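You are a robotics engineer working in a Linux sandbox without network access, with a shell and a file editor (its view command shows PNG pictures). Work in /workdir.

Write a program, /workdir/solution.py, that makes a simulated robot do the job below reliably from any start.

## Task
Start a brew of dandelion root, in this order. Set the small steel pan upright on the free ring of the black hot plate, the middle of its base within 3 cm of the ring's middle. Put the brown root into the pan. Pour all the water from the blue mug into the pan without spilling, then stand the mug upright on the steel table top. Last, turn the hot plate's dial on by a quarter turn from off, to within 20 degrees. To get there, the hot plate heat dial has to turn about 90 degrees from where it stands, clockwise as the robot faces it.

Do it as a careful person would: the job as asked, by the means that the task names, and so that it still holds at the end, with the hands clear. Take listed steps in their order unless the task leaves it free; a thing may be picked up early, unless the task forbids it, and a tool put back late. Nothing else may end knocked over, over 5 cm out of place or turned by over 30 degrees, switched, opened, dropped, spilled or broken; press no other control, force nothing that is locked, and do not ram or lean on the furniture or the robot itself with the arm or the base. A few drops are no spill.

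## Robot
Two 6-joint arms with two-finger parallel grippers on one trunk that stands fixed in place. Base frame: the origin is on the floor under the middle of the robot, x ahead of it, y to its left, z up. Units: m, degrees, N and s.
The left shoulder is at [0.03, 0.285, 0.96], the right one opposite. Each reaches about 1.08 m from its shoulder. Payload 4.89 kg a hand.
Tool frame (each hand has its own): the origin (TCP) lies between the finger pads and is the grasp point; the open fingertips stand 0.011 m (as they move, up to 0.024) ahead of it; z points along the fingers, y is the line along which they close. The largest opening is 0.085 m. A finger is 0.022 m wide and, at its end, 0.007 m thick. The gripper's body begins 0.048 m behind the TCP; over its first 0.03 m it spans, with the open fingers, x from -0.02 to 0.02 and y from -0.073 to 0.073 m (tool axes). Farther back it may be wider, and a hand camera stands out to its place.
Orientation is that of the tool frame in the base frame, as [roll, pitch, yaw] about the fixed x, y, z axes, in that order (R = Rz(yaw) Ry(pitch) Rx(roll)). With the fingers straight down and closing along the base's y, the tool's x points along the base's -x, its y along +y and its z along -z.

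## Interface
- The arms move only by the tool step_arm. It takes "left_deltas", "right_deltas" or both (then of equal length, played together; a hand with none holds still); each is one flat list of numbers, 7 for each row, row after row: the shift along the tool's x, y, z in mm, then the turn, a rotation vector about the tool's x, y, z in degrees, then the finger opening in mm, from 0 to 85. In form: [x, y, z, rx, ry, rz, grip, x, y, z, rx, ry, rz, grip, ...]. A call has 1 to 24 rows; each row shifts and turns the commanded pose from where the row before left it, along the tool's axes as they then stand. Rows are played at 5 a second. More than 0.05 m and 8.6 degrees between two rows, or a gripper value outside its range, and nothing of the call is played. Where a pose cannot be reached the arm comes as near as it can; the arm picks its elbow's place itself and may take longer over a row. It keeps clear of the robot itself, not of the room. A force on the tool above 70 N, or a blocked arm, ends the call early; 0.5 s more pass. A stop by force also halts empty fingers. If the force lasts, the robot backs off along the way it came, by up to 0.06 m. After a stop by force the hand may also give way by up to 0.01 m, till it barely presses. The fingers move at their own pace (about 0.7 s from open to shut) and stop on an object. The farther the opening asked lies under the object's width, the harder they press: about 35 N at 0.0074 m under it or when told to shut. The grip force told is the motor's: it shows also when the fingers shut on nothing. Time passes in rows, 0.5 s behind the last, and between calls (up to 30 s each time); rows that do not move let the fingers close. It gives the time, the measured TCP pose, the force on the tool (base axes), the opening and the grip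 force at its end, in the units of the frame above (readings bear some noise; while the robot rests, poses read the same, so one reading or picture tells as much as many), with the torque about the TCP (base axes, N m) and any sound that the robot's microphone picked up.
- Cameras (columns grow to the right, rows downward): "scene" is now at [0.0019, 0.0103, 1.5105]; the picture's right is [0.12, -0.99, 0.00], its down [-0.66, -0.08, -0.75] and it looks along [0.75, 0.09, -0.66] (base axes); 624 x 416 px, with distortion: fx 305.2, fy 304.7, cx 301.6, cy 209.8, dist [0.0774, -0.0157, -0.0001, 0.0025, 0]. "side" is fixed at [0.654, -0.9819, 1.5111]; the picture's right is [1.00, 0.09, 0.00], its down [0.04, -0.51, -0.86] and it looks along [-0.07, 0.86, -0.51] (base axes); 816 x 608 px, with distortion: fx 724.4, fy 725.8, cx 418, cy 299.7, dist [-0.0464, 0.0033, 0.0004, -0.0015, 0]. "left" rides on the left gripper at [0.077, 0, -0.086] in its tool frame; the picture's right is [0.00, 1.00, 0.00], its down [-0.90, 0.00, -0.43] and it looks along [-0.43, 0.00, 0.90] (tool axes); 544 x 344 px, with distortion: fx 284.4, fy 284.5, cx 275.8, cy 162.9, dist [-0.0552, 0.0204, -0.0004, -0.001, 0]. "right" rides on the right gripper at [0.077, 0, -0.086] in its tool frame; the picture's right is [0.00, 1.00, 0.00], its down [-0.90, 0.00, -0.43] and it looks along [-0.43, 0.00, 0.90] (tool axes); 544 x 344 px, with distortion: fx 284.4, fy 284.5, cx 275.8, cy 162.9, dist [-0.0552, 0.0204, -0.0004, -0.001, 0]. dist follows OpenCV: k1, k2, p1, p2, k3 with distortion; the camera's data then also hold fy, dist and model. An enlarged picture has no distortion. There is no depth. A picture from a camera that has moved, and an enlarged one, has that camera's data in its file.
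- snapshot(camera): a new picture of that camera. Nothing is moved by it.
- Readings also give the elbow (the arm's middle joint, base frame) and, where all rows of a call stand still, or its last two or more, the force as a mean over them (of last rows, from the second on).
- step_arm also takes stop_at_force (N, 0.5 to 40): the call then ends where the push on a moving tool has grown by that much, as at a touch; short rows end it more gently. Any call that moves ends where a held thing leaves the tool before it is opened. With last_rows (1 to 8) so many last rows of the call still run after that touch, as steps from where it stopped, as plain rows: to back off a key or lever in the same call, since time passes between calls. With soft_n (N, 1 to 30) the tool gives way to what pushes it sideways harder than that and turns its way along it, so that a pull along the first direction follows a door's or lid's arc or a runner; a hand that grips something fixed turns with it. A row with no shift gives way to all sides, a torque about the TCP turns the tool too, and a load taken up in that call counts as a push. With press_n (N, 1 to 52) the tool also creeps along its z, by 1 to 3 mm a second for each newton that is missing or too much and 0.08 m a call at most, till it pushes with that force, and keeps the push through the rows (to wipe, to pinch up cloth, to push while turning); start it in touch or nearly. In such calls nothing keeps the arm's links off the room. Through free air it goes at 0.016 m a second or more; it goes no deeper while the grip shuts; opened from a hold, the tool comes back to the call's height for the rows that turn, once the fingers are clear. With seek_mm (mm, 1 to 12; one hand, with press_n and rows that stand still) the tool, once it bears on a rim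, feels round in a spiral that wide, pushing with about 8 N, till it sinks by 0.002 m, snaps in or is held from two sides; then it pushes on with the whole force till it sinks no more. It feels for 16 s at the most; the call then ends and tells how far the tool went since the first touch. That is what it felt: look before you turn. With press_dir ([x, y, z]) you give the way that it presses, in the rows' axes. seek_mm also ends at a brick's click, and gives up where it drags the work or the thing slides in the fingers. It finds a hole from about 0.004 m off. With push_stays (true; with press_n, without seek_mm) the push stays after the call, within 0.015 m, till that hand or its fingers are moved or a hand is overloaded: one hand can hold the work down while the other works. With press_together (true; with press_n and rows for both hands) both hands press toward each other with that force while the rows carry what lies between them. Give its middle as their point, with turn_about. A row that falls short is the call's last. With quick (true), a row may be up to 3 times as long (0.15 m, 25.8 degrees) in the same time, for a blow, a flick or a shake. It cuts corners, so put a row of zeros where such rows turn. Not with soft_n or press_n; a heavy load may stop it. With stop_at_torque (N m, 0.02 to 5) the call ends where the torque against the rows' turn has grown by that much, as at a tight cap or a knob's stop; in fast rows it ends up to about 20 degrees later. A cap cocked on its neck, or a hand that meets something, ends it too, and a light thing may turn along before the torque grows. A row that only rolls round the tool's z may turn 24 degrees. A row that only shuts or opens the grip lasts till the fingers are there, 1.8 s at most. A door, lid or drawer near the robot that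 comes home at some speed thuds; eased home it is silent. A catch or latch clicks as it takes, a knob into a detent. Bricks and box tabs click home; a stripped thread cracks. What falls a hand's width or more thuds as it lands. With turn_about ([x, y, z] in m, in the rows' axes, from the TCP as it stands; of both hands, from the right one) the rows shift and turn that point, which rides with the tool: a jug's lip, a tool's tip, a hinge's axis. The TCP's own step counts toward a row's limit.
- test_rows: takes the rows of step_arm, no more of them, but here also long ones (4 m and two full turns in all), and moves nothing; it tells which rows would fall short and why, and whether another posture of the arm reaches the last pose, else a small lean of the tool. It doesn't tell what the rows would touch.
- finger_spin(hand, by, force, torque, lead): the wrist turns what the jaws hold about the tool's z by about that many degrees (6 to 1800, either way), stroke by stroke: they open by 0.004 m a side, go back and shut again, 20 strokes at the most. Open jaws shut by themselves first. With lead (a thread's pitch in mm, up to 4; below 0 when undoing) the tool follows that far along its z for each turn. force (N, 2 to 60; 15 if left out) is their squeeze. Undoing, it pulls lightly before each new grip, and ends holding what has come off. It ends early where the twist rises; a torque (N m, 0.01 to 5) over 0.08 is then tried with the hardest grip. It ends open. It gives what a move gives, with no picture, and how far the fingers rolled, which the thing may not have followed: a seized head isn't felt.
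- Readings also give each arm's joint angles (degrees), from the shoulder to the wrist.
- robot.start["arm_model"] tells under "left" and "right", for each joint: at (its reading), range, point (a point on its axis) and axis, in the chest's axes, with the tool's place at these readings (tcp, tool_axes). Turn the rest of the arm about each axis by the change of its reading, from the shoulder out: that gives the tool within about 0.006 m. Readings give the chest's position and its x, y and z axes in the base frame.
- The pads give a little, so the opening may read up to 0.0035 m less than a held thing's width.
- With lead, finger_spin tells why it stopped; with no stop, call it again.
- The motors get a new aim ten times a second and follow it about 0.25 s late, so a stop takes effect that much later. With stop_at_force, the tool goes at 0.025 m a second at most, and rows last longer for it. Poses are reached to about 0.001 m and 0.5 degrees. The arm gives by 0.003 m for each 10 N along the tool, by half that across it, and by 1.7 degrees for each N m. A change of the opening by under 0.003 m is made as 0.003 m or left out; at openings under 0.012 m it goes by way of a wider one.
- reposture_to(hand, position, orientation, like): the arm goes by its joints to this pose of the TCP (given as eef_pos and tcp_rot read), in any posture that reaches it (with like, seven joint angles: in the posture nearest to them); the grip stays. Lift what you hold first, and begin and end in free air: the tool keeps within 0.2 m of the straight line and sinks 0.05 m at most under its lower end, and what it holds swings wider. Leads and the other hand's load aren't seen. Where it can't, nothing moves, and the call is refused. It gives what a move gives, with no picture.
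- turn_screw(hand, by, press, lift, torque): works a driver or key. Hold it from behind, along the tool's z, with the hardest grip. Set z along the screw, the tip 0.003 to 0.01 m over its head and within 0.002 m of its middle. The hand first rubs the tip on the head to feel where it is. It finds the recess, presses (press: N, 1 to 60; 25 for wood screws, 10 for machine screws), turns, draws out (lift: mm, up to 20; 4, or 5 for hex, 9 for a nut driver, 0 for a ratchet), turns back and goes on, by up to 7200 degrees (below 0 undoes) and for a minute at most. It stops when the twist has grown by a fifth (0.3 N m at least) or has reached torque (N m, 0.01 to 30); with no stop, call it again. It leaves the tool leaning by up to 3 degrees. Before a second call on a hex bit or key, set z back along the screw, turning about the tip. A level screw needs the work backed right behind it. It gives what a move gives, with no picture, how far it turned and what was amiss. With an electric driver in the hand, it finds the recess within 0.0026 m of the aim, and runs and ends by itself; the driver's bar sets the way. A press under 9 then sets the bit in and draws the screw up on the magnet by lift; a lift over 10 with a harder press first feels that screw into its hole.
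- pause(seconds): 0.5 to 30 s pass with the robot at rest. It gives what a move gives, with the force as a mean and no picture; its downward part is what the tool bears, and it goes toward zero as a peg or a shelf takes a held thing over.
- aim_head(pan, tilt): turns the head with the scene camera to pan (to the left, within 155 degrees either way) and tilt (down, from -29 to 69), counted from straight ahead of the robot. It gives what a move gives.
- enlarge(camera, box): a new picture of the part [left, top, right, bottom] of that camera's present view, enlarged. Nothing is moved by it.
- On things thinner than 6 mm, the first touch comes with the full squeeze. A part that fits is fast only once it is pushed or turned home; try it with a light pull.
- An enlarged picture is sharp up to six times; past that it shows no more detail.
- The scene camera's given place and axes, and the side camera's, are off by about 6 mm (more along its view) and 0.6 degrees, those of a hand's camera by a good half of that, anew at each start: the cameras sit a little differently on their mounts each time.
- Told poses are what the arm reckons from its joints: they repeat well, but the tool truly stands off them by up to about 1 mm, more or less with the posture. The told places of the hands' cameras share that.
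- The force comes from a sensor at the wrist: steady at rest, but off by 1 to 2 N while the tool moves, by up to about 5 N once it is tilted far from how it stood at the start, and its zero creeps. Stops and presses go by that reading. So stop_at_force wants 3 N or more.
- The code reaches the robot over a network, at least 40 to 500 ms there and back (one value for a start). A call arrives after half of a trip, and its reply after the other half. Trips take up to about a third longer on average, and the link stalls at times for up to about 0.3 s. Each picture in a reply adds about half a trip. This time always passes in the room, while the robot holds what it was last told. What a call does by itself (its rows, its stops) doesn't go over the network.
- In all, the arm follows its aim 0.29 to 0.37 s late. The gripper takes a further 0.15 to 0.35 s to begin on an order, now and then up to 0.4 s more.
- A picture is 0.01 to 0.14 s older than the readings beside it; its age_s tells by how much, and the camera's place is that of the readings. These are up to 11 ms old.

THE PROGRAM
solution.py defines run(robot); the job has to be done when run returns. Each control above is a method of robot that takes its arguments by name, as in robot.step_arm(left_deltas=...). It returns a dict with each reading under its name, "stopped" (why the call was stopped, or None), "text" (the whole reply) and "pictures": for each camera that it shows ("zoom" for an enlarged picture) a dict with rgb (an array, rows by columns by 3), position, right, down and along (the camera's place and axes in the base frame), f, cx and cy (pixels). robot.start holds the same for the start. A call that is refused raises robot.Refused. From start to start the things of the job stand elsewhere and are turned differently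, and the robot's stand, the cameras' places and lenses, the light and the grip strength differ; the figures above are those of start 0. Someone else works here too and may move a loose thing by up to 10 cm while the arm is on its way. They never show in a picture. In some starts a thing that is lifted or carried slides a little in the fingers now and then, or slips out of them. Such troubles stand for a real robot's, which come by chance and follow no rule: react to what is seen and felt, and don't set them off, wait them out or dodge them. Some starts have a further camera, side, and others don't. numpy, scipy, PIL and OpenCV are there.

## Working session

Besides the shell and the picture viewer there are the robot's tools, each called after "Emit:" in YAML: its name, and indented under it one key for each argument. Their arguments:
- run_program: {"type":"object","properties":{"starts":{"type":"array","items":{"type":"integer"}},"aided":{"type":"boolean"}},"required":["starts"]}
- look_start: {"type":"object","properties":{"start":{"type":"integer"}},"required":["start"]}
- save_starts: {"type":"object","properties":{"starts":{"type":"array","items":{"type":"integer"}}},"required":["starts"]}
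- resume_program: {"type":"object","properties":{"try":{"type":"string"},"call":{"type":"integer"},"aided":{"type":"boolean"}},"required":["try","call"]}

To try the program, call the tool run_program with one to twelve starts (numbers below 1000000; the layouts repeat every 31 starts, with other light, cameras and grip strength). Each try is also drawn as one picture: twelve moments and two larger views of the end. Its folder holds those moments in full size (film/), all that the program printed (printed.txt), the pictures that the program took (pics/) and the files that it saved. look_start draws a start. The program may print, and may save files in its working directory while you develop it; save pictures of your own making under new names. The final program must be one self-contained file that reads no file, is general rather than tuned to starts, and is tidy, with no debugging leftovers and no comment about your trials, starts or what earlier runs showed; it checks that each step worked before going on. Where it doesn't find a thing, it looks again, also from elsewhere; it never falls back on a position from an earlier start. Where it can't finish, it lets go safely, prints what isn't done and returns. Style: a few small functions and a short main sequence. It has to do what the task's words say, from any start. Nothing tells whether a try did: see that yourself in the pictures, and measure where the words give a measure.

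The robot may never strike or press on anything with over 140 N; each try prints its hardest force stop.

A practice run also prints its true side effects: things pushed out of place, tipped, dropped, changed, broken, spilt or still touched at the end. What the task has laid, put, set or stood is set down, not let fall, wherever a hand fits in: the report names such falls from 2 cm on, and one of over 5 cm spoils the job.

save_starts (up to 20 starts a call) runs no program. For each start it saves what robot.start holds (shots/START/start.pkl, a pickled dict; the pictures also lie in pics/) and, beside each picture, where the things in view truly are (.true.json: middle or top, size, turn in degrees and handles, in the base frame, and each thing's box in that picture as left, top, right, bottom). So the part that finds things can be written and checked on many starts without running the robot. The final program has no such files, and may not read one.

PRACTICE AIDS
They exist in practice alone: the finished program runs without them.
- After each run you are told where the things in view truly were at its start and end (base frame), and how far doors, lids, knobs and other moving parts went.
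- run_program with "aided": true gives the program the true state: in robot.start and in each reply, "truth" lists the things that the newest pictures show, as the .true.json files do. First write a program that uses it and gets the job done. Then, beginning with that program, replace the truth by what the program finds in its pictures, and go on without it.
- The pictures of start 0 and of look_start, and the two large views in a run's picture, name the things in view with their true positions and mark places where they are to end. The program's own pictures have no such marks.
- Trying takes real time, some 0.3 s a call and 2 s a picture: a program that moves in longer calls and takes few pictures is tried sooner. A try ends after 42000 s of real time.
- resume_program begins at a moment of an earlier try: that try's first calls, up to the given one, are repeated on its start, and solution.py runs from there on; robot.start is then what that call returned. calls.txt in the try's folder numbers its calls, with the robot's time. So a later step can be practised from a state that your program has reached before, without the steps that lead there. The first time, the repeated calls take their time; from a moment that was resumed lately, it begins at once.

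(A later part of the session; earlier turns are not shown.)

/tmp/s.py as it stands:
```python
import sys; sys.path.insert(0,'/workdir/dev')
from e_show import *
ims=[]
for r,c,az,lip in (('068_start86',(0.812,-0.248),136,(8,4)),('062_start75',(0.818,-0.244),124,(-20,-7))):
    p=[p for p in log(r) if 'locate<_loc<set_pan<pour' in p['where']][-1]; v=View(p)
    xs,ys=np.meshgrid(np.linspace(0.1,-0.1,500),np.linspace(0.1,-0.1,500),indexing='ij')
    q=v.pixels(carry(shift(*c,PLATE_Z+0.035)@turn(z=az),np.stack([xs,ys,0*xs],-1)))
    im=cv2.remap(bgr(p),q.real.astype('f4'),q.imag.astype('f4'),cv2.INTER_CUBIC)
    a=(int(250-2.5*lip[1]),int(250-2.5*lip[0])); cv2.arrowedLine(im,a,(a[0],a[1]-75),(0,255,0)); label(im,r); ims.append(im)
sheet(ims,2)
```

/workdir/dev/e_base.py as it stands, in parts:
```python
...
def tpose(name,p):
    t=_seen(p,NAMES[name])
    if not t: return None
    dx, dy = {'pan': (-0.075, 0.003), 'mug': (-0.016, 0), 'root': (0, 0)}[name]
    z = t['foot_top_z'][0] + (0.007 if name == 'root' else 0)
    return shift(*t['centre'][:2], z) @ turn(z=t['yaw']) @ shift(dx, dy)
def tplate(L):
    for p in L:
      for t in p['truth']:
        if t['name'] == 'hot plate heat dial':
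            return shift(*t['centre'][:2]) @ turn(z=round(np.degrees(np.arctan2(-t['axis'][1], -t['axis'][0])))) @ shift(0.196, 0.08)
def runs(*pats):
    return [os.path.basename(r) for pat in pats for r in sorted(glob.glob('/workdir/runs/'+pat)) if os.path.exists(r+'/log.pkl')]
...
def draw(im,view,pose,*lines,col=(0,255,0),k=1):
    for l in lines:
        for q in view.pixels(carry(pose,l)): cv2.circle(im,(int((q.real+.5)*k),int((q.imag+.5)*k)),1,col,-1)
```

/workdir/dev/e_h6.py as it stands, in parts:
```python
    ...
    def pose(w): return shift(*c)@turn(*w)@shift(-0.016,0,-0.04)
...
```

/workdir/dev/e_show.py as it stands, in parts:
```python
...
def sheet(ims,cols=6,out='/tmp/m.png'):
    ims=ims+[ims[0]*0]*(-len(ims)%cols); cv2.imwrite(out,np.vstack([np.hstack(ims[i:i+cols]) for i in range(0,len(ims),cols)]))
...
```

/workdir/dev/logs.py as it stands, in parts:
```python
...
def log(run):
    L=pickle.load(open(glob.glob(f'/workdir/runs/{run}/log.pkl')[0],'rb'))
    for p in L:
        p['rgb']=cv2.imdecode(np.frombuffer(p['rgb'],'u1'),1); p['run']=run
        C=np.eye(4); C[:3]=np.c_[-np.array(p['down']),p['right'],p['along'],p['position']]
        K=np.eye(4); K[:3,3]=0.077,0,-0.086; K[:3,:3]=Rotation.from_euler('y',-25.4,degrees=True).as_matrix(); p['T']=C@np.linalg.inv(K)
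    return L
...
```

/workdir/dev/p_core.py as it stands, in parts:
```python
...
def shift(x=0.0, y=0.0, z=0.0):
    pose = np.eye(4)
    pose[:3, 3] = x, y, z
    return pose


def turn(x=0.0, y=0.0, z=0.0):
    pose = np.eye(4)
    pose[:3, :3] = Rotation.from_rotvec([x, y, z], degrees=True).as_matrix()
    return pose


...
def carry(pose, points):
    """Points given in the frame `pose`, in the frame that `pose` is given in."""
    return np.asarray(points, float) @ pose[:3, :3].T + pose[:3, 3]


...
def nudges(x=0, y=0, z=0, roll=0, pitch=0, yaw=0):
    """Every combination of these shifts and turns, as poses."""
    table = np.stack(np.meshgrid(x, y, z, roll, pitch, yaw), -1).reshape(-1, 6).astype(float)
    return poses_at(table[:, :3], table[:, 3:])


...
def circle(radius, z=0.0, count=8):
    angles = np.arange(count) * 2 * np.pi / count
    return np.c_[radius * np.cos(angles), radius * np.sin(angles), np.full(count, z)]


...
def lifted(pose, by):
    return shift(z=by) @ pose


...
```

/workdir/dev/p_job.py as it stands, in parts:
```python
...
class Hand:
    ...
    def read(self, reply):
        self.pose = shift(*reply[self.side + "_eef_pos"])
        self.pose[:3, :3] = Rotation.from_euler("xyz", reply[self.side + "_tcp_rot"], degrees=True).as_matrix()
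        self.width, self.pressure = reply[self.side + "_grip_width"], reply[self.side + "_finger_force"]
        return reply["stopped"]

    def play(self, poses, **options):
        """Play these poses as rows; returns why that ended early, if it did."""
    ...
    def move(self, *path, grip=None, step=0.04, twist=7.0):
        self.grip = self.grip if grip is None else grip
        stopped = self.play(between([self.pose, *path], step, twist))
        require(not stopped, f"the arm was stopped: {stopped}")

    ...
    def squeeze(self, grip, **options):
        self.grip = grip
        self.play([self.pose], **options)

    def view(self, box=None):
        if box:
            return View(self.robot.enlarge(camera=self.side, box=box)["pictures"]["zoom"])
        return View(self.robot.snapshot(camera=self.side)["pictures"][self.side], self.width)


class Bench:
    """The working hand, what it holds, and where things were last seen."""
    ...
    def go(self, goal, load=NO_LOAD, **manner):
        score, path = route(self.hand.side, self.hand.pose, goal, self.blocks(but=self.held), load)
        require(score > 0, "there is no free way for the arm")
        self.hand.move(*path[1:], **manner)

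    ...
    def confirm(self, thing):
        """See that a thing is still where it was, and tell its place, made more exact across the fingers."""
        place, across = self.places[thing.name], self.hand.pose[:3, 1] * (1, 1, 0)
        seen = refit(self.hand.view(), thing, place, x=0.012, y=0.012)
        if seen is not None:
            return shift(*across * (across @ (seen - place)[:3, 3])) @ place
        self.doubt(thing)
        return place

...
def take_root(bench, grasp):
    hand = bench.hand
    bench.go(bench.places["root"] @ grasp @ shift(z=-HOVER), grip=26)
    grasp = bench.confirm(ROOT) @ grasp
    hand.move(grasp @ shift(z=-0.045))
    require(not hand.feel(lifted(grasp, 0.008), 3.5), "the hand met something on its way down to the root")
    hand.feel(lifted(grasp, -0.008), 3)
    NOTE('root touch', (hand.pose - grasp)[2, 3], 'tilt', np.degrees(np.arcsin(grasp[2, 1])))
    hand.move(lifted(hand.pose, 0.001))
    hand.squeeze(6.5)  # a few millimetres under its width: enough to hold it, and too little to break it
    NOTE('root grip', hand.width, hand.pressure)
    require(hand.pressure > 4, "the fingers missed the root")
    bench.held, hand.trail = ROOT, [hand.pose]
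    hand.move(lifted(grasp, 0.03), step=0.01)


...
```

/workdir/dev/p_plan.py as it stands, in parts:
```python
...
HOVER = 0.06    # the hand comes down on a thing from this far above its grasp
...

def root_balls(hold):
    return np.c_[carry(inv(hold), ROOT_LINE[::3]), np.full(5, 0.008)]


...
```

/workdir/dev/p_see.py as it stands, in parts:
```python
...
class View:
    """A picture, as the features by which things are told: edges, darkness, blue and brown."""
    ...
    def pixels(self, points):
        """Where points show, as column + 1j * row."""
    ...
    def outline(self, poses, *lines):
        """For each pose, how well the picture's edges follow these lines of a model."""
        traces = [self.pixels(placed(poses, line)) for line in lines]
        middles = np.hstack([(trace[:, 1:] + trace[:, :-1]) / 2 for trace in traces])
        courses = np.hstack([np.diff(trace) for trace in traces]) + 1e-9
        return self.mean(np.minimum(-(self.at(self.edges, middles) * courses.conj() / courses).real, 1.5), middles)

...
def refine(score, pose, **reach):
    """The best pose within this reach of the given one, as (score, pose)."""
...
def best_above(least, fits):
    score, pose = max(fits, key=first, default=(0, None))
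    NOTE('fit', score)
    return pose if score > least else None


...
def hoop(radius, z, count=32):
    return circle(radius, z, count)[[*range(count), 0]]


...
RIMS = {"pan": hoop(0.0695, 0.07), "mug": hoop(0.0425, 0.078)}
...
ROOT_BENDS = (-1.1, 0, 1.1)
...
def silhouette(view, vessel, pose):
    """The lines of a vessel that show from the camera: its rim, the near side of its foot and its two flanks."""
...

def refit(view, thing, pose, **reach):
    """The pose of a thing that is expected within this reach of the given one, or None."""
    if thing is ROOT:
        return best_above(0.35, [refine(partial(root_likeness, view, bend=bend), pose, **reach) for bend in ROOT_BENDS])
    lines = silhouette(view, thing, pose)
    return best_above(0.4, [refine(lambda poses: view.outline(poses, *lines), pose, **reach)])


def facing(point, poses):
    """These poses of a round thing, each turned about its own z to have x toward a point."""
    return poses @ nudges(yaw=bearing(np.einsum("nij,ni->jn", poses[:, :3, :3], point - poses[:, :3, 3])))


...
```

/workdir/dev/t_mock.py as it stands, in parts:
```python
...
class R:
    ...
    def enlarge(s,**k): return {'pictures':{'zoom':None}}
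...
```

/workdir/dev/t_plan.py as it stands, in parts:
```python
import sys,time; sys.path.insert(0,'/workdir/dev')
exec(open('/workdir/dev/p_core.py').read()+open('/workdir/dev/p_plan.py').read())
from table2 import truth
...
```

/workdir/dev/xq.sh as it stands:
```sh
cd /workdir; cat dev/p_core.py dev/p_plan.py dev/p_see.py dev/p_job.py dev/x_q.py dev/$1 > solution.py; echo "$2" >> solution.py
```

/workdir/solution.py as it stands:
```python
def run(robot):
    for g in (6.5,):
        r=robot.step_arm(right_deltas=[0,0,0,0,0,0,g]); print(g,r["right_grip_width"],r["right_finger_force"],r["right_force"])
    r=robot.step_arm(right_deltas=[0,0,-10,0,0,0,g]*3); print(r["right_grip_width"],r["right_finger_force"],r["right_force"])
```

```bash
cd /workdir; for k in "confirm<add_root" "root_is_in_pan<add_root" "confirm<pinch<move_vessel" "confirm<pinch<take_mug"; do echo "$k: $(grep -H "fit .* @ $k" runs/06[28]*/debug.txt runs/079*/debug.txt | sed 's/runs.0[0-9]*_start//; s/.debug.txt: *. fit//' | awk '{print $2"#"$1}' | sort -n | head -12 | tr '\n' ' ')"; done; grep -H "again" runs/06[28]*/debug.txt runs/079*/debug.txt | cut -c10-110; cat > dev/e_conf.py <<'E'
from e_show import *
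ims=[]
for r in runs(*sys.argv[1:]):
  for p in log(r):
    if 'confirm<add_root' in p['where']:
        v=View(p,p['width']); t=tpose('pan',p)
        if t is None: continue
        lines=silhouette(v,PAN,t); s,P=refine(lambda poses:v.outline(poses,*lines),t,x=0.012,y=0.012)
        s2=refine(lambda poses:v.outline(poses,lines[0]),t,x=0.012,y=0.012)[0]
        off=[[refine(lambda poses:v.outline(poses,*l),t@shift(*d),x=0.012,y=0.012)[0] for d in circle(0.04)] for l in (lines,lines[:1])]
        print(r[9:],'%.2f rim %.2f | off %.2f %.2f'%(s,s2,max(off[0]),max(off[1])),end=' ;; ')
        if s<0.5:
            im=bgr(p); draw(im,v,P,*lines); ims.append(im)
sheet(ims[:4],2)
E
cd dev; python e_conf.py '06[28]*' '079*'
```

```text
confirm<add_root: 0.39#98 0.5#76 0.5#98 0.52#80 0.55#90 0.57#82 0.58#83 0.6#70 0.62#84 0.63#68 0.65#69 0.66#99 
root_is_in_pan<add_root: 0.42#90 0.51#79 0.52#89 0.54#80 0.54#96 0.55#101 0.56#95 0.57#72 0.57#73 0.57#76 0.57#83 0.58#98 
confirm<pinch<move_vessel: 0.07#68 0.14#86 0.17#96 0.21#67 0.3#75 0.59#79 0.6#76 0.61#75 0.63#90 0.63#99 0.64#94 0.68#81 
confirm<pinch<take_mug: 0.66#75 0.73#76 0.73#82 0.75#91 0.8#84 0.81#83 0.82#77 0.83#81 0.84#69 0.86#94 0.88#100 0.89#81 
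start67/debug.txt:the pan seems to have been moved. I'll try again.
start68/debug.txt:the pan seems to have been moved. I'll try again.
start69/debug.txt:the mug has slid too far in the fingers. I'll try again.
start75/debug.txt:the pan stands off the ring. I'll try again.
start75/debug.txt:the pan seems to have been moved. I'll try again.
start81/debug.txt:the pan seems to have been moved. I'll try again.
start86/debug.txt:the pan seems to have been moved. I'll try again.
start88/debug.txt:the arm was stopped: stopped in row 4 (right hand): the held thing left the tool; t
start96/debug.txt:the pan seems to have been moved. I'll try again.
start97/debug.txt:the arm was stopped: stopped in row 6 (right hand): the held thing left the tool; t
start98/debug.txt:the pan seems to have been moved. I'll try again.
66 0.72 rim 1.05 | off 0.56 0.41 ;; 67 0.76 rim 1.33 | off 0.37 0.58 ;; 68 0.65 rim 0.83 | off 0.45 0.72 ;; 69 0.66 rim 1.16 | off 0.54 0.80 ;; 70 0.64 rim 0.89 | off 0.40 0.64 ;; 71 0.70 rim 1.04 | off 0.36 0.81 ;; 72 0.76 rim 0.90 | off 0.49 0.89 ;; 73 0.72 rim 1.06 | off 0.46 0.80 ;; 74 0.72 rim 1.07 | off 0.41 0.82 ;; 75 0.67 rim 0.85 | off 0.46 0.60 ;; 76 0.65 rim 0.75 | off 0.43 0.68 ;; 77 0.77 rim 0.95 | off 0.34 0.44 ;; 78 0.80 rim 1.16 | off 0.49 0.88 ;; 79 0.71 rim 0.95 | off 0.46 0.81 ;; 80 0.36 rim 1.06 | off 0.47 0.51 ;; 81 0.74 rim 1.11 | off 0.33 0.44 ;; 82 0.59 rim 0.75 | off 0.37 0.56 ;; 83 0.56 rim 0.80 | off 1.03 0.36 ;; 84 0.62 rim 0.89 | off 0.48 0.82 ;; 85 0.76 rim 1.02 | off 0.45 0.82 ;; 86 0.68 rim 0.89 | off 0.53 0.91 ;; 87 0.69 rim 1.09 | off 0.47 0.90 ;; 88 0.71 rim 1.13 | off 0.38 0.76 ;; 89 0.59 rim 1.09 | off 0.57 0.47 ;; 100 0.70 rim 0.94 | off 0.44 0.59 ;; 101 0.73 rim 1.09 | off 0.68 0.80 ;; 90 0.56 rim 0.77 | off 0.38 0.55 ;; 91 0.68 rim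 1.01 | off 0.54 0.71 ;; 92 0.73 rim 0.92 | off 0.59 0.95 ;; 93 0.70 rim 0.85 | off 0.80 0.99 ;; 94 0.70 rim 0.99 | off 0.38 0.74 ;; 95 0.70 rim 1.08 | off 0.48 0.86 ;; 96 0.71 rim 1.01 | off 0.52 0.76 ;; 97 0.80 rim 1.13 | off 0.52 0.91 ;; 98 0.46 rim 1.10 | off 0.97 0.88 ;; 98 0.56 rim 1.04 | off 0.83 0.84 ;; 99 0.68 rim 1.15 | off 0.35 0.77 ;; 
```

View /tmp/m.png

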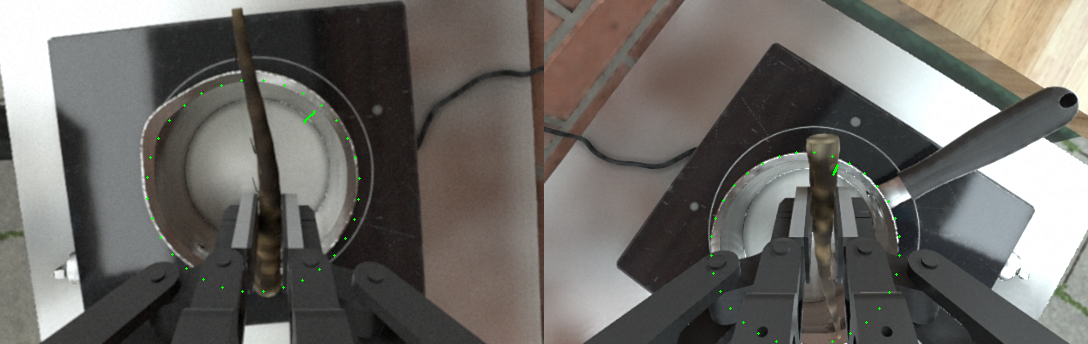

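```bash
cd /workdir/dev; cat > e_conf.py <<'E'
from e_show import *
S={}
for r in runs(*sys.argv[1:]):
  for p in log(r):
    k=next((k for k in('confirm<add_root','root_is_in_pan','confirm<pinch<move_vessel') if k in p['where']),None)
    if k:
        v=View(p,p['width']); t=tpose('pan',p)
        if t is None: continue
        out=np.hypot(*carry(inv(t),v.eye)[:2]); row=[out]
        for lines in [silhouette(v,PAN,t)]+[[RIMS['pan'],hoop(rr,0.005,24)] for rr in (0.052,0.055,0.058)]:
            f=lambda poses:v.outline(poses,*lines)
            row+=[refine(f,t,x=0.012,y=0.012)[0],max(refine(f,t@shift(*d),x=0.012,y=0.012)[0] for d in np.r_[circle(0.035,count=6),circle(0.06,count=6)])]
        S.setdefault(k,[]).append(row)
for k,a in S.items():
    a=np.array(a); print(k,len(a)); print(np.percentile(a,[0,10,50,90,100],axis=0).round(2))
E
python e_conf.py '06[28]*' '079*'
```

```text
confirm<pinch<move_vessel 46
[[0.06 0.   0.   0.   0.   0.   0.   0.   0.  ]
 [0.11 0.57 0.35 0.39 0.31 0.44 0.3  0.51 0.26]
 [0.13 0.72 0.42 0.52 0.38 0.59 0.37 0.68 0.36]
 [0.14 0.89 0.51 0.59 0.45 0.66 0.45 0.79 0.46]
 [0.59 0.93 0.58 0.73 0.55 0.8  0.6  0.94 0.61]]
root_is_in_pan 73
[[0.02 0.42 0.39 0.55 0.29 0.62 0.34 0.71 0.33]
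 [0.02 0.55 0.45 0.65 0.4  0.72 0.41 0.78 0.39]
 [0.06 0.69 0.56 0.73 0.51 0.81 0.53 0.88 0.55]
 [0.15 1.06 0.67 0.8  0.58 0.9  0.59 1.01 0.6 ]
 [0.21 1.16 0.88 0.93 0.64 1.   0.64 1.07 0.65]]
confirm<add_root 37
[[0.02 0.36 0.35 0.48 0.3  0.5  0.29 0.49 0.29]
 [0.04 0.56 0.37 0.53 0.31 0.56 0.33 0.62 0.33]
 [0.11 0.7  0.47 0.6  0.41 0.65 0.43 0.73 0.43]
 [0.11 0.76 0.76 0.72 0.51 0.72 0.53 0.79 0.53]
 [0.13 0.8  1.03 0.8  0.56 0.86 0.66 0.96 0.67]]
```

```bash
cd /workdir/dev; cat > e_conf.py <<'E'
from e_show import *
S={}; wide=np.arange(-0.102,0.103,0.003); G=nudges(x=wide,y=wide); D=np.linalg.norm(G[:,:3,3],axis=1)
for r in runs(*sys.argv[1:]):
  for p in log(r):
    k=next((k for k in('confirm<add_root','root_is_in_pan','confirm<pinch<move_vessel<set','confirm<pinch<take_mug') if k in p['where']),None)
    if k:
        ves=MUG if 'mug' in k else PAN
        v=View(p,p['width']); t=tpose(ves.name,p)
        if t is None or np.hypot(*carry(inv(t),v.eye)[:2])>0.3: continue
        row=[]; sil=silhouette(v,ves,t)
        for lines in [sil]+[[RIMS[ves.name],hoop(rr*ves.wall/0.065,0.005,24)] for rr in (0.058,0.060)]+[sil[:2]+[hoop(0.059*ves.wall/0.065,0.005,24)]]:
            f=lambda poses:v.outline(poses,*lines)
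            s,P=refine(f,t,x=0.012,y=0.012)
            row+=[s,s-f(P@G)[D>0.02].max()]
        S.setdefault(k,[]).append(row)
for k,a in S.items():
    a=np.array(a); print(k,len(a)); print(np.percentile(a,[0,3,10,50],axis=0).round(2))
E
python e_conf.py '06[28]*' '079*'
```

```text
confirm<pinch<move_vessel<set 45
[[ 0.43 -0.21  0.42 -0.1   0.4  -0.09  0.34 -0.1 ]
 [ 0.52  0.14  0.46  0.11  0.48  0.14  0.42  0.1 ]
 [ 0.61  0.18  0.52  0.17  0.57  0.23  0.49  0.15]
 [ 0.72  0.32  0.68  0.34  0.73  0.4   0.62  0.32]]
root_is_in_pan 73
[[ 0.42 -0.09  0.71  0.22  0.71  0.15  0.64 -0.02]
 [ 0.52 -0.05  0.75  0.25  0.75  0.27  0.66  0.09]
 [ 0.55 -0.01  0.78  0.32  0.81  0.31  0.71  0.13]
 [ 0.69  0.16  0.88  0.42  0.91  0.44  0.84  0.33]]
confirm<add_root 37
[[ 0.36 -0.38  0.49  0.06  0.53  0.08  0.46 -0.08]
 [ 0.47 -0.33  0.57  0.09  0.58  0.1   0.52 -0.04]
 [ 0.56 -0.13  0.62  0.19  0.61  0.21  0.54  0.1 ]
 [ 0.7   0.28  0.73  0.34  0.76  0.37  0.65  0.26]]
confirm<pinch<take_mug 38
[[0.66 0.31 0.55 0.2  0.54 0.19 0.54 0.19]
 [0.71 0.32 0.63 0.22 0.65 0.25 0.59 0.23]
 [0.76 0.42 0.7  0.33 0.7  0.34 0.68 0.39]
 [0.98 0.64 0.84 0.53 0.85 0.53 0.85 0.52]]
```

```bash
cd /workdir; python - <<'E'
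s=open('dev/p_see.py').read()
old=s[s.index('def refit('):s.index('def facing(')]
new='''def refit(view, thing, pose):
    """The pose of a thing that is expected within about a centimetre of the given one, or None."""
    if thing is ROOT:
        return best_above(0.35, [refine(partial(root_likeness, view, bend=bend), pose, x=0.012, y=0.012) for bend in ROOT_BENDS])
    lines = silhouette(view, MUG, pose) if thing is MUG else [RIMS["pan"], hoop(0.06, 0.005, 24)]
    around = np.arange(-0.1, 0.1, 0.003)
    elsewhere = view.outline(pose @ nudges(x=around, y=around), *lines).max()
    return best_above(max(0.4, elsewhere - 0.05), [refine(lambda poses: view.outline(poses, *lines), pose, x=0.012, y=0.012)])


'''
open('dev/p_see.py','w').write(s.replace(old,new))
s=open('dev/p_job.py').read()
s=s.replace(', x=0.012, y=0.012)',')')
s=s.replace('''    bench.go(bench.places["root"] @ grasp @ shift(z=-HOVER), grip=26)
''','''    opening = root_opening(grasp)
    bench.go(bench.places["root"] @ grasp @ shift(z=-HOVER), grip=26)
''').replace("    hand.squeeze(6.5)  # a few millimetres under its width: enough to hold it, and too little to break it\n","    hand.squeeze(opening)\n").replace("NOTE('root grip', hand.width, hand.pressure)","NOTE('root grip', hand.width, hand.pressure, opening)")
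open('dev/p_job.py','w').write(s)
s=open('dev/p_plan.py').read()
s=s.replace('''def root_balls(hold):''','''def root_opening(grasp):
    """Some 4 mm under the width of the tapered root at this grasp: enough to hold it, and too little to break it."""
    along, tilt = (grasp @ shift(z=0.024))[0, 3], abs(grasp[2, 1])
    return 5.1 + 95 * along - 3.8 * tilt


def root_balls(hold):''')
open('dev/p_plan.py','w').write(s)
E
cat > dev/x_mk2.py <<'E'
# usage: python dev/x_mk2.py RUN az 'body' ; resume at the call before the tipping (4 before the 2nd check_mug)
import sys; sys.path.insert(0,'/workdir/dev')
from e_base import *
L=log(sys.argv[1]); P=[p for p in L if 'check_mug<pour_water' in p['where']]; last=P[-1]; T=tplate(L)
src=''.join(open('/workdir/dev/%s.py'%p).read() for p in('p_core','p_plan','p_see','p_job'))
src+='''
def NOTE(*a): pass
from scipy.optimize import least_squares
T1=np.array(%r); PANXY=%r; PLATE=np.array(%r)
def ppose(tilt,back=0.019):
    slope = np.radians(np.clip(tilt, 1, 90))
    rise = 0.018 + np.cos(slope) * min(MUG.height, (PAN.rim - back) / np.sin(slope))
    return shift(-back, 0, PAN.height + rise) @ turn(y=tilt) @ shift(-MUG.rim, 0, -MUG.height)
OLD0=lifted(ppose(0),0.03); OLD1=ppose(115)
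def setup(robot):
    hand=Hand(robot,'left' if robot.start['left_grip_width']<0.03 else 'right'); hand.grip=0
    def frame(p): return shift(p[0],p[1],PLATE_Z)@turn(z=p[2])
    def res(p): return ((frame(p)@OLD1@inv(OLD0)@inv(frame(p))@hand.pose-T1)[:3]*(0.1,0.1,0.1,1)).ravel()
    s=min((least_squares(res,[*hand.pose[:2,3],a]) for a in (0,120,240)),key=lambda s:s.cost)
    F=frame(s.x); H=inv(F@OLD0)@hand.pose
    return hand,frame([*PANXY,s.x[2]]),H
def run(robot):
    hand,F,H=setup(robot)
'''%(last['T'].tolist(),[t['top'][:2] for p in L for t in p['truth'] if t['name']=='pan'][-1],T.tolist())
src+=''.join('    '+l+'\n' for l in sys.argv[2].split('\n'))
open('/workdir/solution.py','w').write(src)
print('resume at call',last['call']-4)
E
python dev/x_mk2.py 079_start90 "other=Hand(robot,'left')
cam=F@shift(0.02,-0.02,0.05)@aim(180,42)@shift(z=-0.24); goal=cam@inv(CAMERA)
B=[block(np.eye(4),*s) for s in TRUNK]+[block(PLATE,*s) for s in FURNITURE]+vessel_blocks(PAN,F)
for az in (180,165,150,135,120,195,210):
    goal=F@shift(0.02,-0.02,0.05)@aim(az,42)@shift(z=-0.26)@inv(CAMERA); sc,pt=route('left',other.pose,goal,B); print(az,sc)
    if sc>0.3: break
other.move(*pt[1:])
hand.move(*[F@shift(y=-0.026)@ppose(t)@H for t in (0,15,30)],step=0.015,twist=3)
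class R:
    def step_arm(s,**k): s.r=robot.step_arm(**k); return s.r
hand.robot=R(); ims=[]
for T in (np.arange(34,67,4),np.arange(71,82,5),np.arange(88,96,7)):
    hand.play([F@shift(y=-0.026)@ppose(t)@H for t in T]); p=hand.robot.r['pictures']
    print(list(p)); p=p.get('left') or robot.snapshot(camera='left')['pictures']['left']; v=View(p)
    im=cv2.resize(p['rgb'][:,:,::-1],None,fx=2,fy=2,interpolation=cv2.INTER_CUBIC)
    for y in (-0.026,):
        for x in np.arange(-0.02,0.061,0.02):
            q=v.pixels(carry(F,(x,y,0.005))); cv2.circle(im,(int(2*q.real),int(2*q.imag)),2,(0,255,0),-1)
    ims.append(im[60:560,340:760])
cv2.imwrite('look.png',np.hstack(ims))"
```

```text
resume at call 66
```

Emit:
resume_program:
  try: "079_start90"
  call: 66

```text
start 90: the program crashed; ended at 160 s after 1 calls; force stops 0; side effects: mug is still touched; picture: runs/086_start90/film.png
truly, at the start (base frame, m): milk pan middle [0.922, -0.019, 0.949], turned 180.0 degrees; hot plate top [0.865, -0.25, 0.965], turned -90.0 degrees; dandelion root middle [0.731, -0.01, 0.908], turned -90.0 degrees; enamel mug middle [0.63, 0.23, 0.94], turned -101.0 degrees; cooking table top top [0.874, 0.1, 0.9], turned -90.0 degrees; hot plate heat dial middle [0.669, -0.33, 0.937], turned to 210.0 degrees (shut 210.0, open 0.0); mini oven temperature dial middle [0.733, 0.219, 1.092], turned to -0.0 degrees (shut 0.0, open 270.0)
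truly, at the end (base frame, m): milk pan middle [0.826, -0.316, 1.014], turned -118.0 degrees; hot plate top [0.865, -0.25, 0.965], turned -90.0 degrees; dandelion root middle [0.852, -0.247, 1.01], turned -90.0 degrees; pan top [0.865, -0.251, 0.97], turned -118.0 degrees; enamel mug middle [0.906, -0.311, 1.122], turned -118.0 degrees; cooking table top top [0.874, 0.1, 0.9], turned -90.0 degrees; hot plate heat dial middle [0.669, -0.33, 0.937], turned to 210.0 degrees (shut 210.0, open 0.0); hot plate middle [0.845, -0.25, 0.932], turned -90.0 degrees; hot plate plug middle [1.188, -0.17, 1.12], turned -90.0 degrees; hot plate cord middle [1.131, -0.186, 0.952]; mini oven temperature dial middle [0.733, 0.219, 1.092], turned to -0.0 degrees (shut 0.0, open 270.0); mini oven timer dial middle [0.733, 0.219, 0.994], turned to -0.0 degrees (shut 0.0, open 270.0); kettle lid middle [0.881, -0.755, 1.125], turned to -0.0 degrees (shut 0.0, open 82.0)
truly, parts that move: hot plate heat dial turns from 210 (shut) to 0 (open) degrees: 210 at the start, 210 to 210 on the way, 210 at the end; mini oven temperature dial turns from 0 (shut) to 270 (open) degrees: -0 at the start, -0 to -0 on the way, -0 at the end; mini oven timer dial turns from 0 (shut) to 270 (open) degrees: -0 at the start, -0 to -0 on the way, -0 at the end; mini oven door turns from 0 (shut) to 88 (open) degrees: -0 at the start, -0 to -0 on the way, -0 at the end; kettle lid turns from 0 (shut) to 82 (open) degrees: -0 at the start, -0 to -0 on the way, -0 at the end
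180 -9.0
165 -9.0
150 -9.0
135 -9.0
120 -9.0
195 -9.0
210 -9.0
Traceback (most recent call last):
  File "solution.py", line 1136, in run
    other.move(*pt[1:])
    ~~~~~~~~~~^^^^^^^^^
  File "solution.py", line 766, in move
    require(not stopped, f"the arm was stopped: {stopped}")
    ~~~~~~~^^^^^^^^^^^^^^^^^^^^^^^^^^^^^^^^^^^^^^^^^^^^^^^^
  File "solution.py", line 736, in require
    raise Trouble(otherwise)
<run_path>.Trouble: the arm was stopped: it fell short
```

```bash
cd /workdir; python dev/x_mk2.py 079_start90 "hand.move(*[F@shift(y=-0.026)@ppose(t)@H for t in (0,15,30)],step=0.015,twist=3)
class R:
    def step_arm(s,**k): s.r=robot.step_arm(**k); return s.r
hand.robot=R(); ims=[]; zs=[]; sv=View(robot.snapshot(camera='scene')['pictures']['scene']); c=sv.pixels(carry(F,(0,0,0.07)))
for T in (np.arange(34,67,4),np.arange(71,82,5),np.arange(88,96,7)):
    hand.play([F@shift(y=-0.026)@ppose(t)@H for t in T]); p=hand.robot.r['pictures']
    z=robot.enlarge(camera='scene',box=[int(c.real-35),int(c.imag-35),int(c.real+35),int(c.imag+25)])['pictures']['zoom']
    print(list(p)); ims.append(cv2.resize(p['right']['rgb'][100:,300:,::-1],(420,420),interpolation=cv2.INTER_CUBIC)); zs.append(cv2.resize(z['rgb'][:,:,::-1],(420,360)))
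cv2.imwrite('look.png',np.vstack([np.hstack(ims),np.hstack(zs)]))"
```

```text
resume at call 66
```

Emit:
resume_program:
  try: "079_start90"
  call: 66

```text
start 90: the program crashed; ended at 174 s after 4 calls; force stops 0; side effects: mug is still touched; picture: runs/087_start90/film.png
truly, at the start (base frame, m): milk pan middle [0.922, -0.019, 0.949], turned 180.0 degrees; hot plate top [0.865, -0.25, 0.965], turned -90.0 degrees; dandelion root middle [0.731, -0.01, 0.908], turned -90.0 degrees; enamel mug middle [0.63, 0.23, 0.94], turned -101.0 degrees; cooking table top top [0.874, 0.1, 0.9], turned -90.0 degrees; hot plate heat dial middle [0.669, -0.33, 0.937], turned to 210.0 degrees (shut 210.0, open 0.0); mini oven temperature dial middle [0.733, 0.219, 1.092], turned to -0.0 degrees (shut 0.0, open 270.0)
truly, at the end (base frame, m): milk pan middle [0.826, -0.316, 1.014], turned -118.0 degrees; dandelion root middle [0.852, -0.247, 1.01], turned -90.0 degrees; enamel mug middle [-0.218, -0.961, 1.118], turned -118.0 degrees; cooking table top top [0.874, 0.1, 0.9], turned -90.0 degrees; hot plate heat dial middle [0.669, -0.33, 0.937], turned to 210.0 degrees (shut 210.0, open 0.0)
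truly, parts that move: hot plate heat dial turns from 210 (shut) to 0 (open) degrees: 210 at the start, 210 to 210 on the way, 210 at the end; mini oven temperature dial turns from 0 (shut) to 270 (open) degrees: -0 at the start, -0 to -0 on the way, -0 at the end; kettle lid turns from 0 (shut) to 82 (open) degrees: -0 at the start, -0 to -0 on the way, -0 at the end
Traceback (most recent call last):
  File "solution.py", line 1130, in run
    hand.move(*[F@shift(y=-0.026)@ppose(t)@H for t in (0,15,30)],step=0.015,twist=3)
    ~~~~~~~~~^^^^^^^^^^^^^^^^^^^^^^^^^^^^^^^^^^^^^^^^^^^^^^^^^^^^^^^^^^^^^^^^^^^^^^^
  File "solution.py", line 766, in move
    require(not stopped, f"the arm was stopped: {stopped}")
    ~~~~~~~^^^^^^^^^^^^^^^^^^^^^^^^^^^^^^^^^^^^^^^^^^^^^^^^
  File "solution.py", line 736, in require
    raise Trouble(otherwise)
<run_path>.Trouble: the arm was stopped: it fell short
```

View /workdir/runs/087_start90/look.png

```text
The path /workdir/runs/087_start90/look.png does not exist. Please provide a valid path.
```

```bash
cd /workdir; sed -i 's|    F=frame(s.x); H=inv(F@OLD0)@hand.pose|    F=frame(s.x); F=F@shift(y=carry(inv(F),PANXY+[0])[1]+Y0); H=inv(F@OLD0)@hand.pose; print(inv(H)[:3,3],H[:3,3])|; s|^T1=np.array(%r); PANXY|Y0=-0.025; T1=np.array(%r); PANXY|' dev/x_mk2.py; python dev/x_mk2.py 079_start90 "hand.move(*[F@shift(y=-0.026)@ppose(t)@H for t in (0,15,30)],step=0.015,twist=3)
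class R:
    def step_arm(s,**k): s.r=robot.step_arm(**k); return s.r
hand.robot=R(); ims=[]; zs=[]; sv=View(robot.snapshot(camera='scene')['pictures']['scene']); c=sv.pixels(carry(F,(0,0,0.07)))
for T in (np.arange(34,67,4),np.arange(71,82,5),np.arange(88,96,7)):
    hand.play([F@shift(y=-0.026)@ppose(t)@H for t in T]); p=hand.robot.r['pictures']
    z=robot.enlarge(camera='scene',box=[int(c.real-35),int(c.imag-35),int(c.real+35),int(c.imag+25)])['pictures']['zoom']
    print(list(p)); ims.append(cv2.resize(p['right']['rgb'][100:,300:,::-1],(420,420),interpolation=cv2.INTER_CUBIC)); zs.append(cv2.resize(z['rgb'][:,:,::-1],(420,360)))
cv2.imwrite('look.png',np.vstack([np.hstack(ims),np.hstack(zs)]))"
```

```text
resume at call 66
```

Emit:
resume_program:
  try: "079_start90"
  call: 66

```text
start 90: the program crashed; ended at 160 s after 4 calls; force stops 0; side effects: mug tipped; mug is still touched; picture: runs/088_start90/film.png
truly, at the start (base frame, m): milk pan middle [0.922, -0.019, 0.949], turned 180.0 degrees; hot plate top [0.865, -0.25, 0.965], turned -90.0 degrees; dandelion root middle [0.731, -0.01, 0.908], turned -90.0 degrees; enamel mug middle [0.63, 0.23, 0.94], turned -101.0 degrees; cooking table top top [0.874, 0.1, 0.9], turned -90.0 degrees; hot plate heat dial middle [0.669, -0.33, 0.937], turned to 210.0 degrees (shut 210.0, open 0.0); mini oven temperature dial middle [0.733, 0.219, 1.092], turned to -0.0 degrees (shut 0.0, open 270.0)
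truly, at the end (base frame, m): milk pan middle [0.826, -0.316, 1.014], turned -118.0 degrees; hot plate top [0.865, -0.25, 0.965], turned -90.0 degrees; dandelion root middle [0.852, -0.247, 1.01], turned -90.0 degrees; pan top [0.865, -0.251, 0.97], turned -118.0 degrees; enamel mug middle [0.909, -0.315, 1.108], turned -134.0 degrees; cooking table top top [0.874, 0.1, 0.9], turned -90.0 degrees; hot plate heat dial middle [0.669, -0.33, 0.937], turned to 210.0 degrees (shut 210.0, open 0.0); hot plate middle [0.845, -0.25, 0.932], turned -90.0 degrees; hot plate plug middle [1.188, -0.17, 1.12], turned -90.0 degrees; hot plate cord middle [1.131, -0.186, 0.952]; mini oven plug middle [1.188, 0.06, 1.12], turned -90.0 degrees
truly, parts that move: hot plate heat dial turns from 210 (shut) to 0 (open) degrees: 210 at the start, 210 to 210 on the way, 210 at the end; mini oven temperature dial turns from 0 (shut) to 270 (open) degrees: -0 at the start, -0 to -0 on the way, -0 at the end; kettle lid turns from 0 (shut) to 82 (open) degrees: -0 at the start, -0 to -0 on the way, -0 at the end
[0.04714129 0.0284983  0.06118871] [-0.03734529 -0.00620086  0.07311218]
[]
Traceback (most recent call last):
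  File "solution.py", line 1137, in run
    print(list(p)); ims.append(cv2.resize(p['right']['rgb'][100:,300:,::-1],(420,420),interpolation=cv2.INTER_CUBIC)); zs.append(cv2.resize(z['rgb'][:,:,::-1],(420,360)))
                                          ~^^^^^^^^^
KeyError: 'right'
```

View /workdir/runs/088_start90/look.png

```text
The path /workdir/runs/088_start90/look.png does not exist. Please provide a valid path.
```

```bash
cd /workdir; python dev/x_mk2.py 079_start90 "hand.move(*[F@shift(y=-0.026)@ppose(t)@H for t in (0,15,30)],step=0.015,twist=3)
ims=[]; zs=[]; sv=View(robot.snapshot(camera='scene')['pictures']['scene']); c=sv.pixels(carry(F,(0,0,0.07)))
for k,T in enumerate((np.arange(34,71,6),np.arange(76,83,6),np.arange(88,96,7))):
    hand.play([F@shift(y=-0.026)@ppose(t)@H for t in T])
    if k==1: p=robot.snapshot(camera='right')['pictures']
    z=robot.enlarge(camera='scene',box=[int(c.real-35),int(c.imag-35),int(c.real+35),int(c.imag+25)])['pictures']['zoom']
    if k!=1: p=robot.snapshot(camera='right')['pictures']
    ims.append(cv2.resize(p['right']['rgb'][100:,300:,::-1],(420,420),interpolation=cv2.INTER_CUBIC)); zs.append(cv2.resize(z['rgb'][:,:,::-1],(420,360)))
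cv2.imwrite('look.png',np.vstack([np.hstack(ims),np.hstack(zs)]))"
```

```text
resume at call 66
```

Emit:
resume_program:
  try: "079_start90"
  call: 66

```text
start 90: the program ran to its end; ended at 165 s after 11 calls; force stops 0; side effects: mug tipped; spilled 36 ml or g; mug is still touched; something was spilt; picture: runs/089_start90/film.png
truly, at the start (base frame, m): milk pan middle [0.922, -0.019, 0.949], turned 180.0 degrees; hot plate top [0.865, -0.25, 0.965], turned -90.0 degrees; dandelion root middle [0.731, -0.01, 0.908], turned -90.0 degrees; enamel mug middle [0.63, 0.23, 0.94], turned -101.0 degrees; cooking table top top [0.874, 0.1, 0.9], turned -90.0 degrees; hot plate heat dial middle [0.669, -0.33, 0.937], turned to 210.0 degrees (shut 210.0, open 0.0); mini oven temperature dial middle [0.733, 0.219, 1.092], turned to -0.0 degrees (shut 0.0, open 270.0)
truly, at the end (base frame, m): milk pan middle [0.826, -0.316, 1.014], turned -118.0 degrees; dandelion root middle [0.852, -0.247, 1.01], turned -90.0 degrees; enamel mug middle [0.898, -0.295, 1.109], turned -152.0 degrees; cooking table top top [0.874, 0.1, 0.9], turned -90.0 degrees; hot plate heat dial middle [0.669, -0.33, 0.937], turned to 210.0 degrees (shut 210.0, open 0.0); hot plate middle [0.845, -0.25, 0.932], turned -90.0 degrees; hot plate plug middle [1.188, -0.17, 1.12], turned -90.0 degrees; hot plate cord middle [1.131, -0.186, 0.952]; mini oven plug middle [1.188, 0.06, 1.12], turned -90.0 degrees
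truly, parts that move: hot plate heat dial turns from 210 (shut) to 0 (open) degrees: 210 at the start, 210 to 210 on the way, 210 at the end; mini oven temperature dial turns from 0 (shut) to 270 (open) degrees: -0 at the start, -0 to -0 on the way, -0 at the end; kettle lid turns from 0 (shut) to 82 (open) degrees: -0 at the start, -0 to -0 on the way, -0 at the end
[0.04714129 0.0284983  0.06118871] [-0.03734529 -0.00620086  0.07311218]
```

View /workdir/runs/089_start90/look.png

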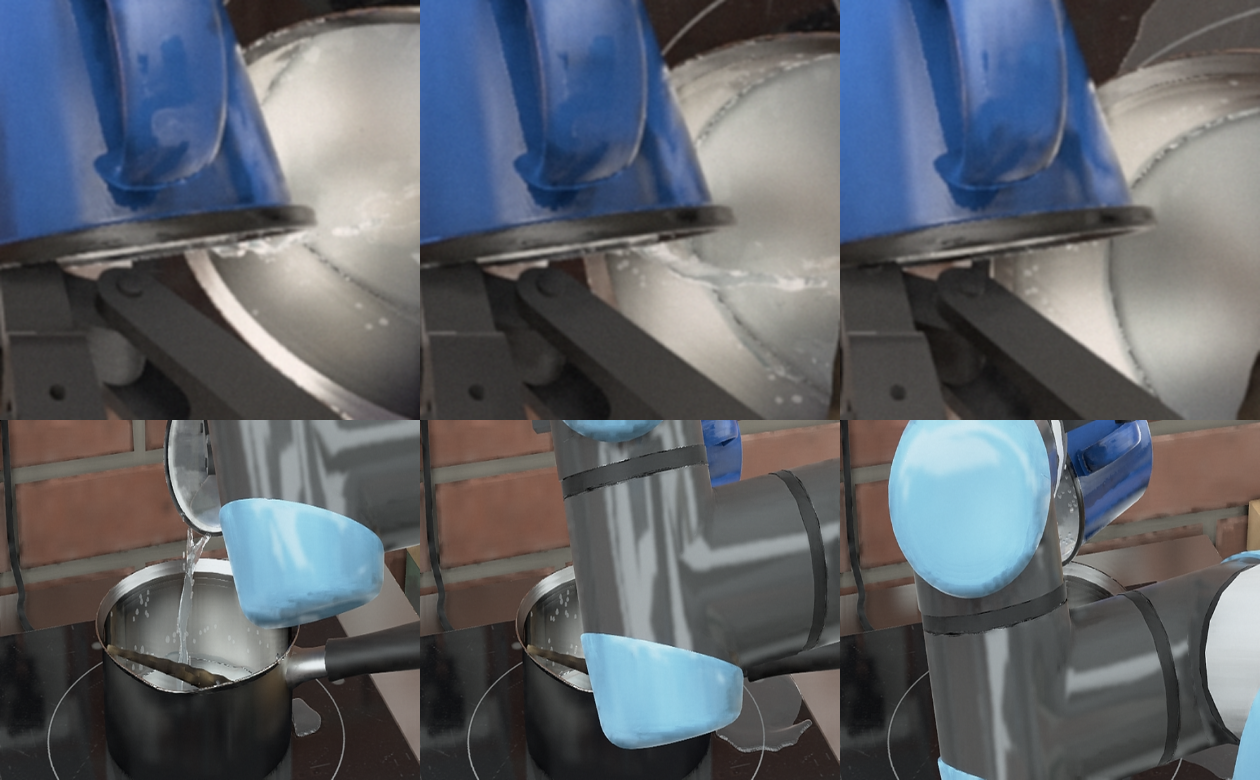

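```bash
cd /workdir; cat > dev/x_z.sh <<'E'
# usage: sh dev/x_z.sh RUN daz back y mode(stop|brisk)
python dev/x_mk2.py $1 "G=F@turn(z=$2)@shift(y=$4); P=lambda t: G@ppose(t,$3)@H
hand.move(lifted(P(0),0.03),step=0.02,twist=4)
hand.move(*[P(t) for t in (0,15,30)],step=0.015,twist=3)
for T in ((np.arange(34,71,6),np.arange(76,83,6),np.arange(88,116,7)) if '$5'=='stop' else (np.linspace(30,115,25)[1:],)):
    hand.play([P(t) for t in T]); robot.pause(seconds=0.8)
hand.move(*[P(t) for t in (90,60,30,0)],lifted(P(0),0.1),step=0.02)
b=Bench(robot); b.plate=PLATE; b.hand=hand; b.idle=b.hands['left']; hand.move(shift(-0.1,0.3,0.1)@hand.pose)
sv=View(robot.snapshot(camera='scene')['pictures']['scene']); c=sv.pixels(carry(F,(0,0,0.02)))
v=View(robot.enlarge(camera='scene',box=[int(c.real-60),int(c.imag-40),int(c.real+60),int(c.imag+40)])['pictures']['zoom'])
im=v.picture['rgb'][:,:,::-1].copy(); im=(255*(im/255.)**0.7).astype('u1')
for a in range(0,360,30):
    q=v.pixels(F[:3,3]+carry(turn(z=a),(0.1,0,0))); cv2.putText(im,str((a+180)%360-180),(int(q.real),int(q.imag)),0,0.35,(0,255,0))
q=v.pixels(carry(G,(-$3-0.075,0,0))); cv2.circle(im,(int(q.real),int(q.imag)),3,(0,0,255),-1)
cv2.imwrite('look.png',cv2.resize(im,(540,360)))"
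E
sh dev/x_z.sh 079_start90 25 0.019 -0.026 stop
```

```text
resume at call 66
```

Emit:
resume_program:
  try: "079_start90"
  call: 66

```text
start 90: the program crashed; ended at 155 s after 1 calls; force stops 0; side effects: mug is still touched; picture: runs/090_start90/film.png
truly, at the start (base frame, m): milk pan middle [0.922, -0.019, 0.949], turned 180.0 degrees; hot plate top [0.865, -0.25, 0.965], turned -90.0 degrees; dandelion root middle [0.731, -0.01, 0.908], turned -90.0 degrees; enamel mug middle [0.63, 0.23, 0.94], turned -101.0 degrees; cooking table top top [0.874, 0.1, 0.9], turned -90.0 degrees; hot plate heat dial middle [0.669, -0.33, 0.937], turned to 210.0 degrees (shut 210.0, open 0.0); mini oven temperature dial middle [0.733, 0.219, 1.092], turned to -0.0 degrees (shut 0.0, open 270.0)
truly, at the end (base frame, m): milk pan middle [0.826, -0.316, 1.014], turned -118.0 degrees; dandelion root middle [0.852, -0.247, 1.01], turned -90.0 degrees; enamel mug middle [0.916, -0.298, 1.122], turned -105.0 degrees; cooking table top top [0.874, 0.1, 0.9], turned -90.0 degrees; hot plate heat dial middle [0.669, -0.33, 0.937], turned to 210.0 degrees (shut 210.0, open 0.0); hot plate middle [0.845, -0.25, 0.932], turned -90.0 degrees; hot plate plug middle [1.188, -0.17, 1.12], turned -90.0 degrees; hot plate cord middle [1.131, -0.186, 0.952]; mini oven plug middle [1.188, 0.06, 1.12], turned -90.0 degrees; kettle base plug middle [1.188, -0.67, 1.12], turned -90.0 degrees
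truly, parts that move: hot plate heat dial turns from 210 (shut) to 0 (open) degrees: 210 at the start, 210 to 210 on the way, 210 at the end; mini oven temperature dial turns from 0 (shut) to 270 (open) degrees: -0 at the start, -0 to -0 on the way, -0 at the end; kettle lid turns from 0 (shut) to 82 (open) degrees: -0 at the start, -0 to -0 on the way, -0 at the end
[0.04714129 0.0284983  0.06118871] [-0.03734529 -0.00620086  0.07311218]
Traceback (most recent call last):
  File "solution.py", line 1131, in run
    hand.move(lifted(P(0),0.03),step=0.02,twist=4)
    ~~~~~~~~~^^^^^^^^^^^^^^^^^^^^^^^^^^^^^^^^^^^^^
  File "solution.py", line 766, in move
    require(not stopped, f"the arm was stopped: {stopped}")
    ~~~~~~~^^^^^^^^^^^^^^^^^^^^^^^^^^^^^^^^^^^^^^^^^^^^^^^^
  File "solution.py", line 736, in require
    raise Trouble(otherwise)
<run_path>.Trouble: the arm was stopped: it fell short
```

View /workdir/runs/090_start90/look.png

```text
The path /workdir/runs/090_start90/look.png does not exist. Please provide a valid path.
```

```bash
cd /workdir; sh dev/x_z.sh 079_start90 -25 0.019 -0.026 stop
```

```text
resume at call 66
```

Emit:
resume_program:
  try: "079_start90"
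  call: 66

```text
start 90: the program ran to its end; ended at 179 s after 12 calls; force stops 0; side effects: mug is still touched; picture: runs/091_start90/film.png
truly, at the start (base frame, m): milk pan middle [0.922, -0.019, 0.949], turned 180.0 degrees; hot plate top [0.865, -0.25, 0.965], turned -90.0 degrees; dandelion root middle [0.731, -0.01, 0.908], turned -90.0 degrees; enamel mug middle [0.63, 0.23, 0.94], turned -101.0 degrees; cooking table top top [0.874, 0.1, 0.9], turned -90.0 degrees; hot plate heat dial middle [0.669, -0.33, 0.937], turned to 210.0 degrees (shut 210.0, open 0.0); mini oven temperature dial middle [0.733, 0.219, 1.092], turned to -0.0 degrees (shut 0.0, open 270.0)
truly, at the end (base frame, m): milk pan middle [0.829, -0.316, 1.014], turned -121.0 degrees; dandelion root middle [0.866, -0.25, 1.004], turned -90.0 degrees; enamel mug middle [0.776, -0.022, 1.292], turned -143.0 degrees; cooking table top top [0.874, 0.1, 0.9], turned -90.0 degrees; hot plate heat dial middle [0.669, -0.33, 0.937], turned to 210.0 degrees (shut 210.0, open 0.0); mini oven temperature dial middle [0.733, 0.219, 1.092], turned to -0.0 degrees (shut 0.0, open 270.0); mini oven timer dial middle [0.733, 0.219, 0.994], turned to -0.0 degrees (shut 0.0, open 270.0); hot plate middle [0.845, -0.25, 0.932], turned -90.0 degrees; mini oven plug middle [1.188, 0.06, 1.12], turned -90.0 degrees; hot plate plug middle [1.188, -0.17, 1.12], turned -90.0 degrees
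truly, parts that move: hot plate heat dial turns from 210 (shut) to 0 (open) degrees: 210 at the start, 210 to 210 on the way, 210 at the end; mini oven temperature dial turns from 0 (shut) to 270 (open) degrees: -0 at the start, -0 to -0 on the way, -0 at the end; kettle lid turns from 0 (shut) to 82 (open) degrees: -0 at the start, -0 to -0 on the way, -0 at the end; mini oven timer dial turns from 0 (shut) to 270 (open) degrees: -0 at the start, -0 to -0 on the way, -0 at the end
[0.04714129 0.0284983  0.06118871] [-0.03734529 -0.00620086  0.07311218]
```

View /workdir/runs/091_start90/look.png

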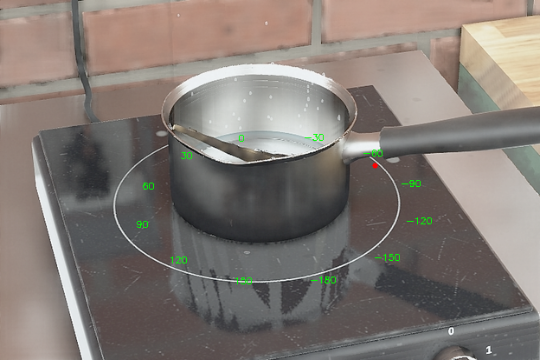

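```bash
cd /workdir; sh dev/x_z.sh 079_start90 0 0.019 -0.026 stop
```

```text
resume at call 66
```

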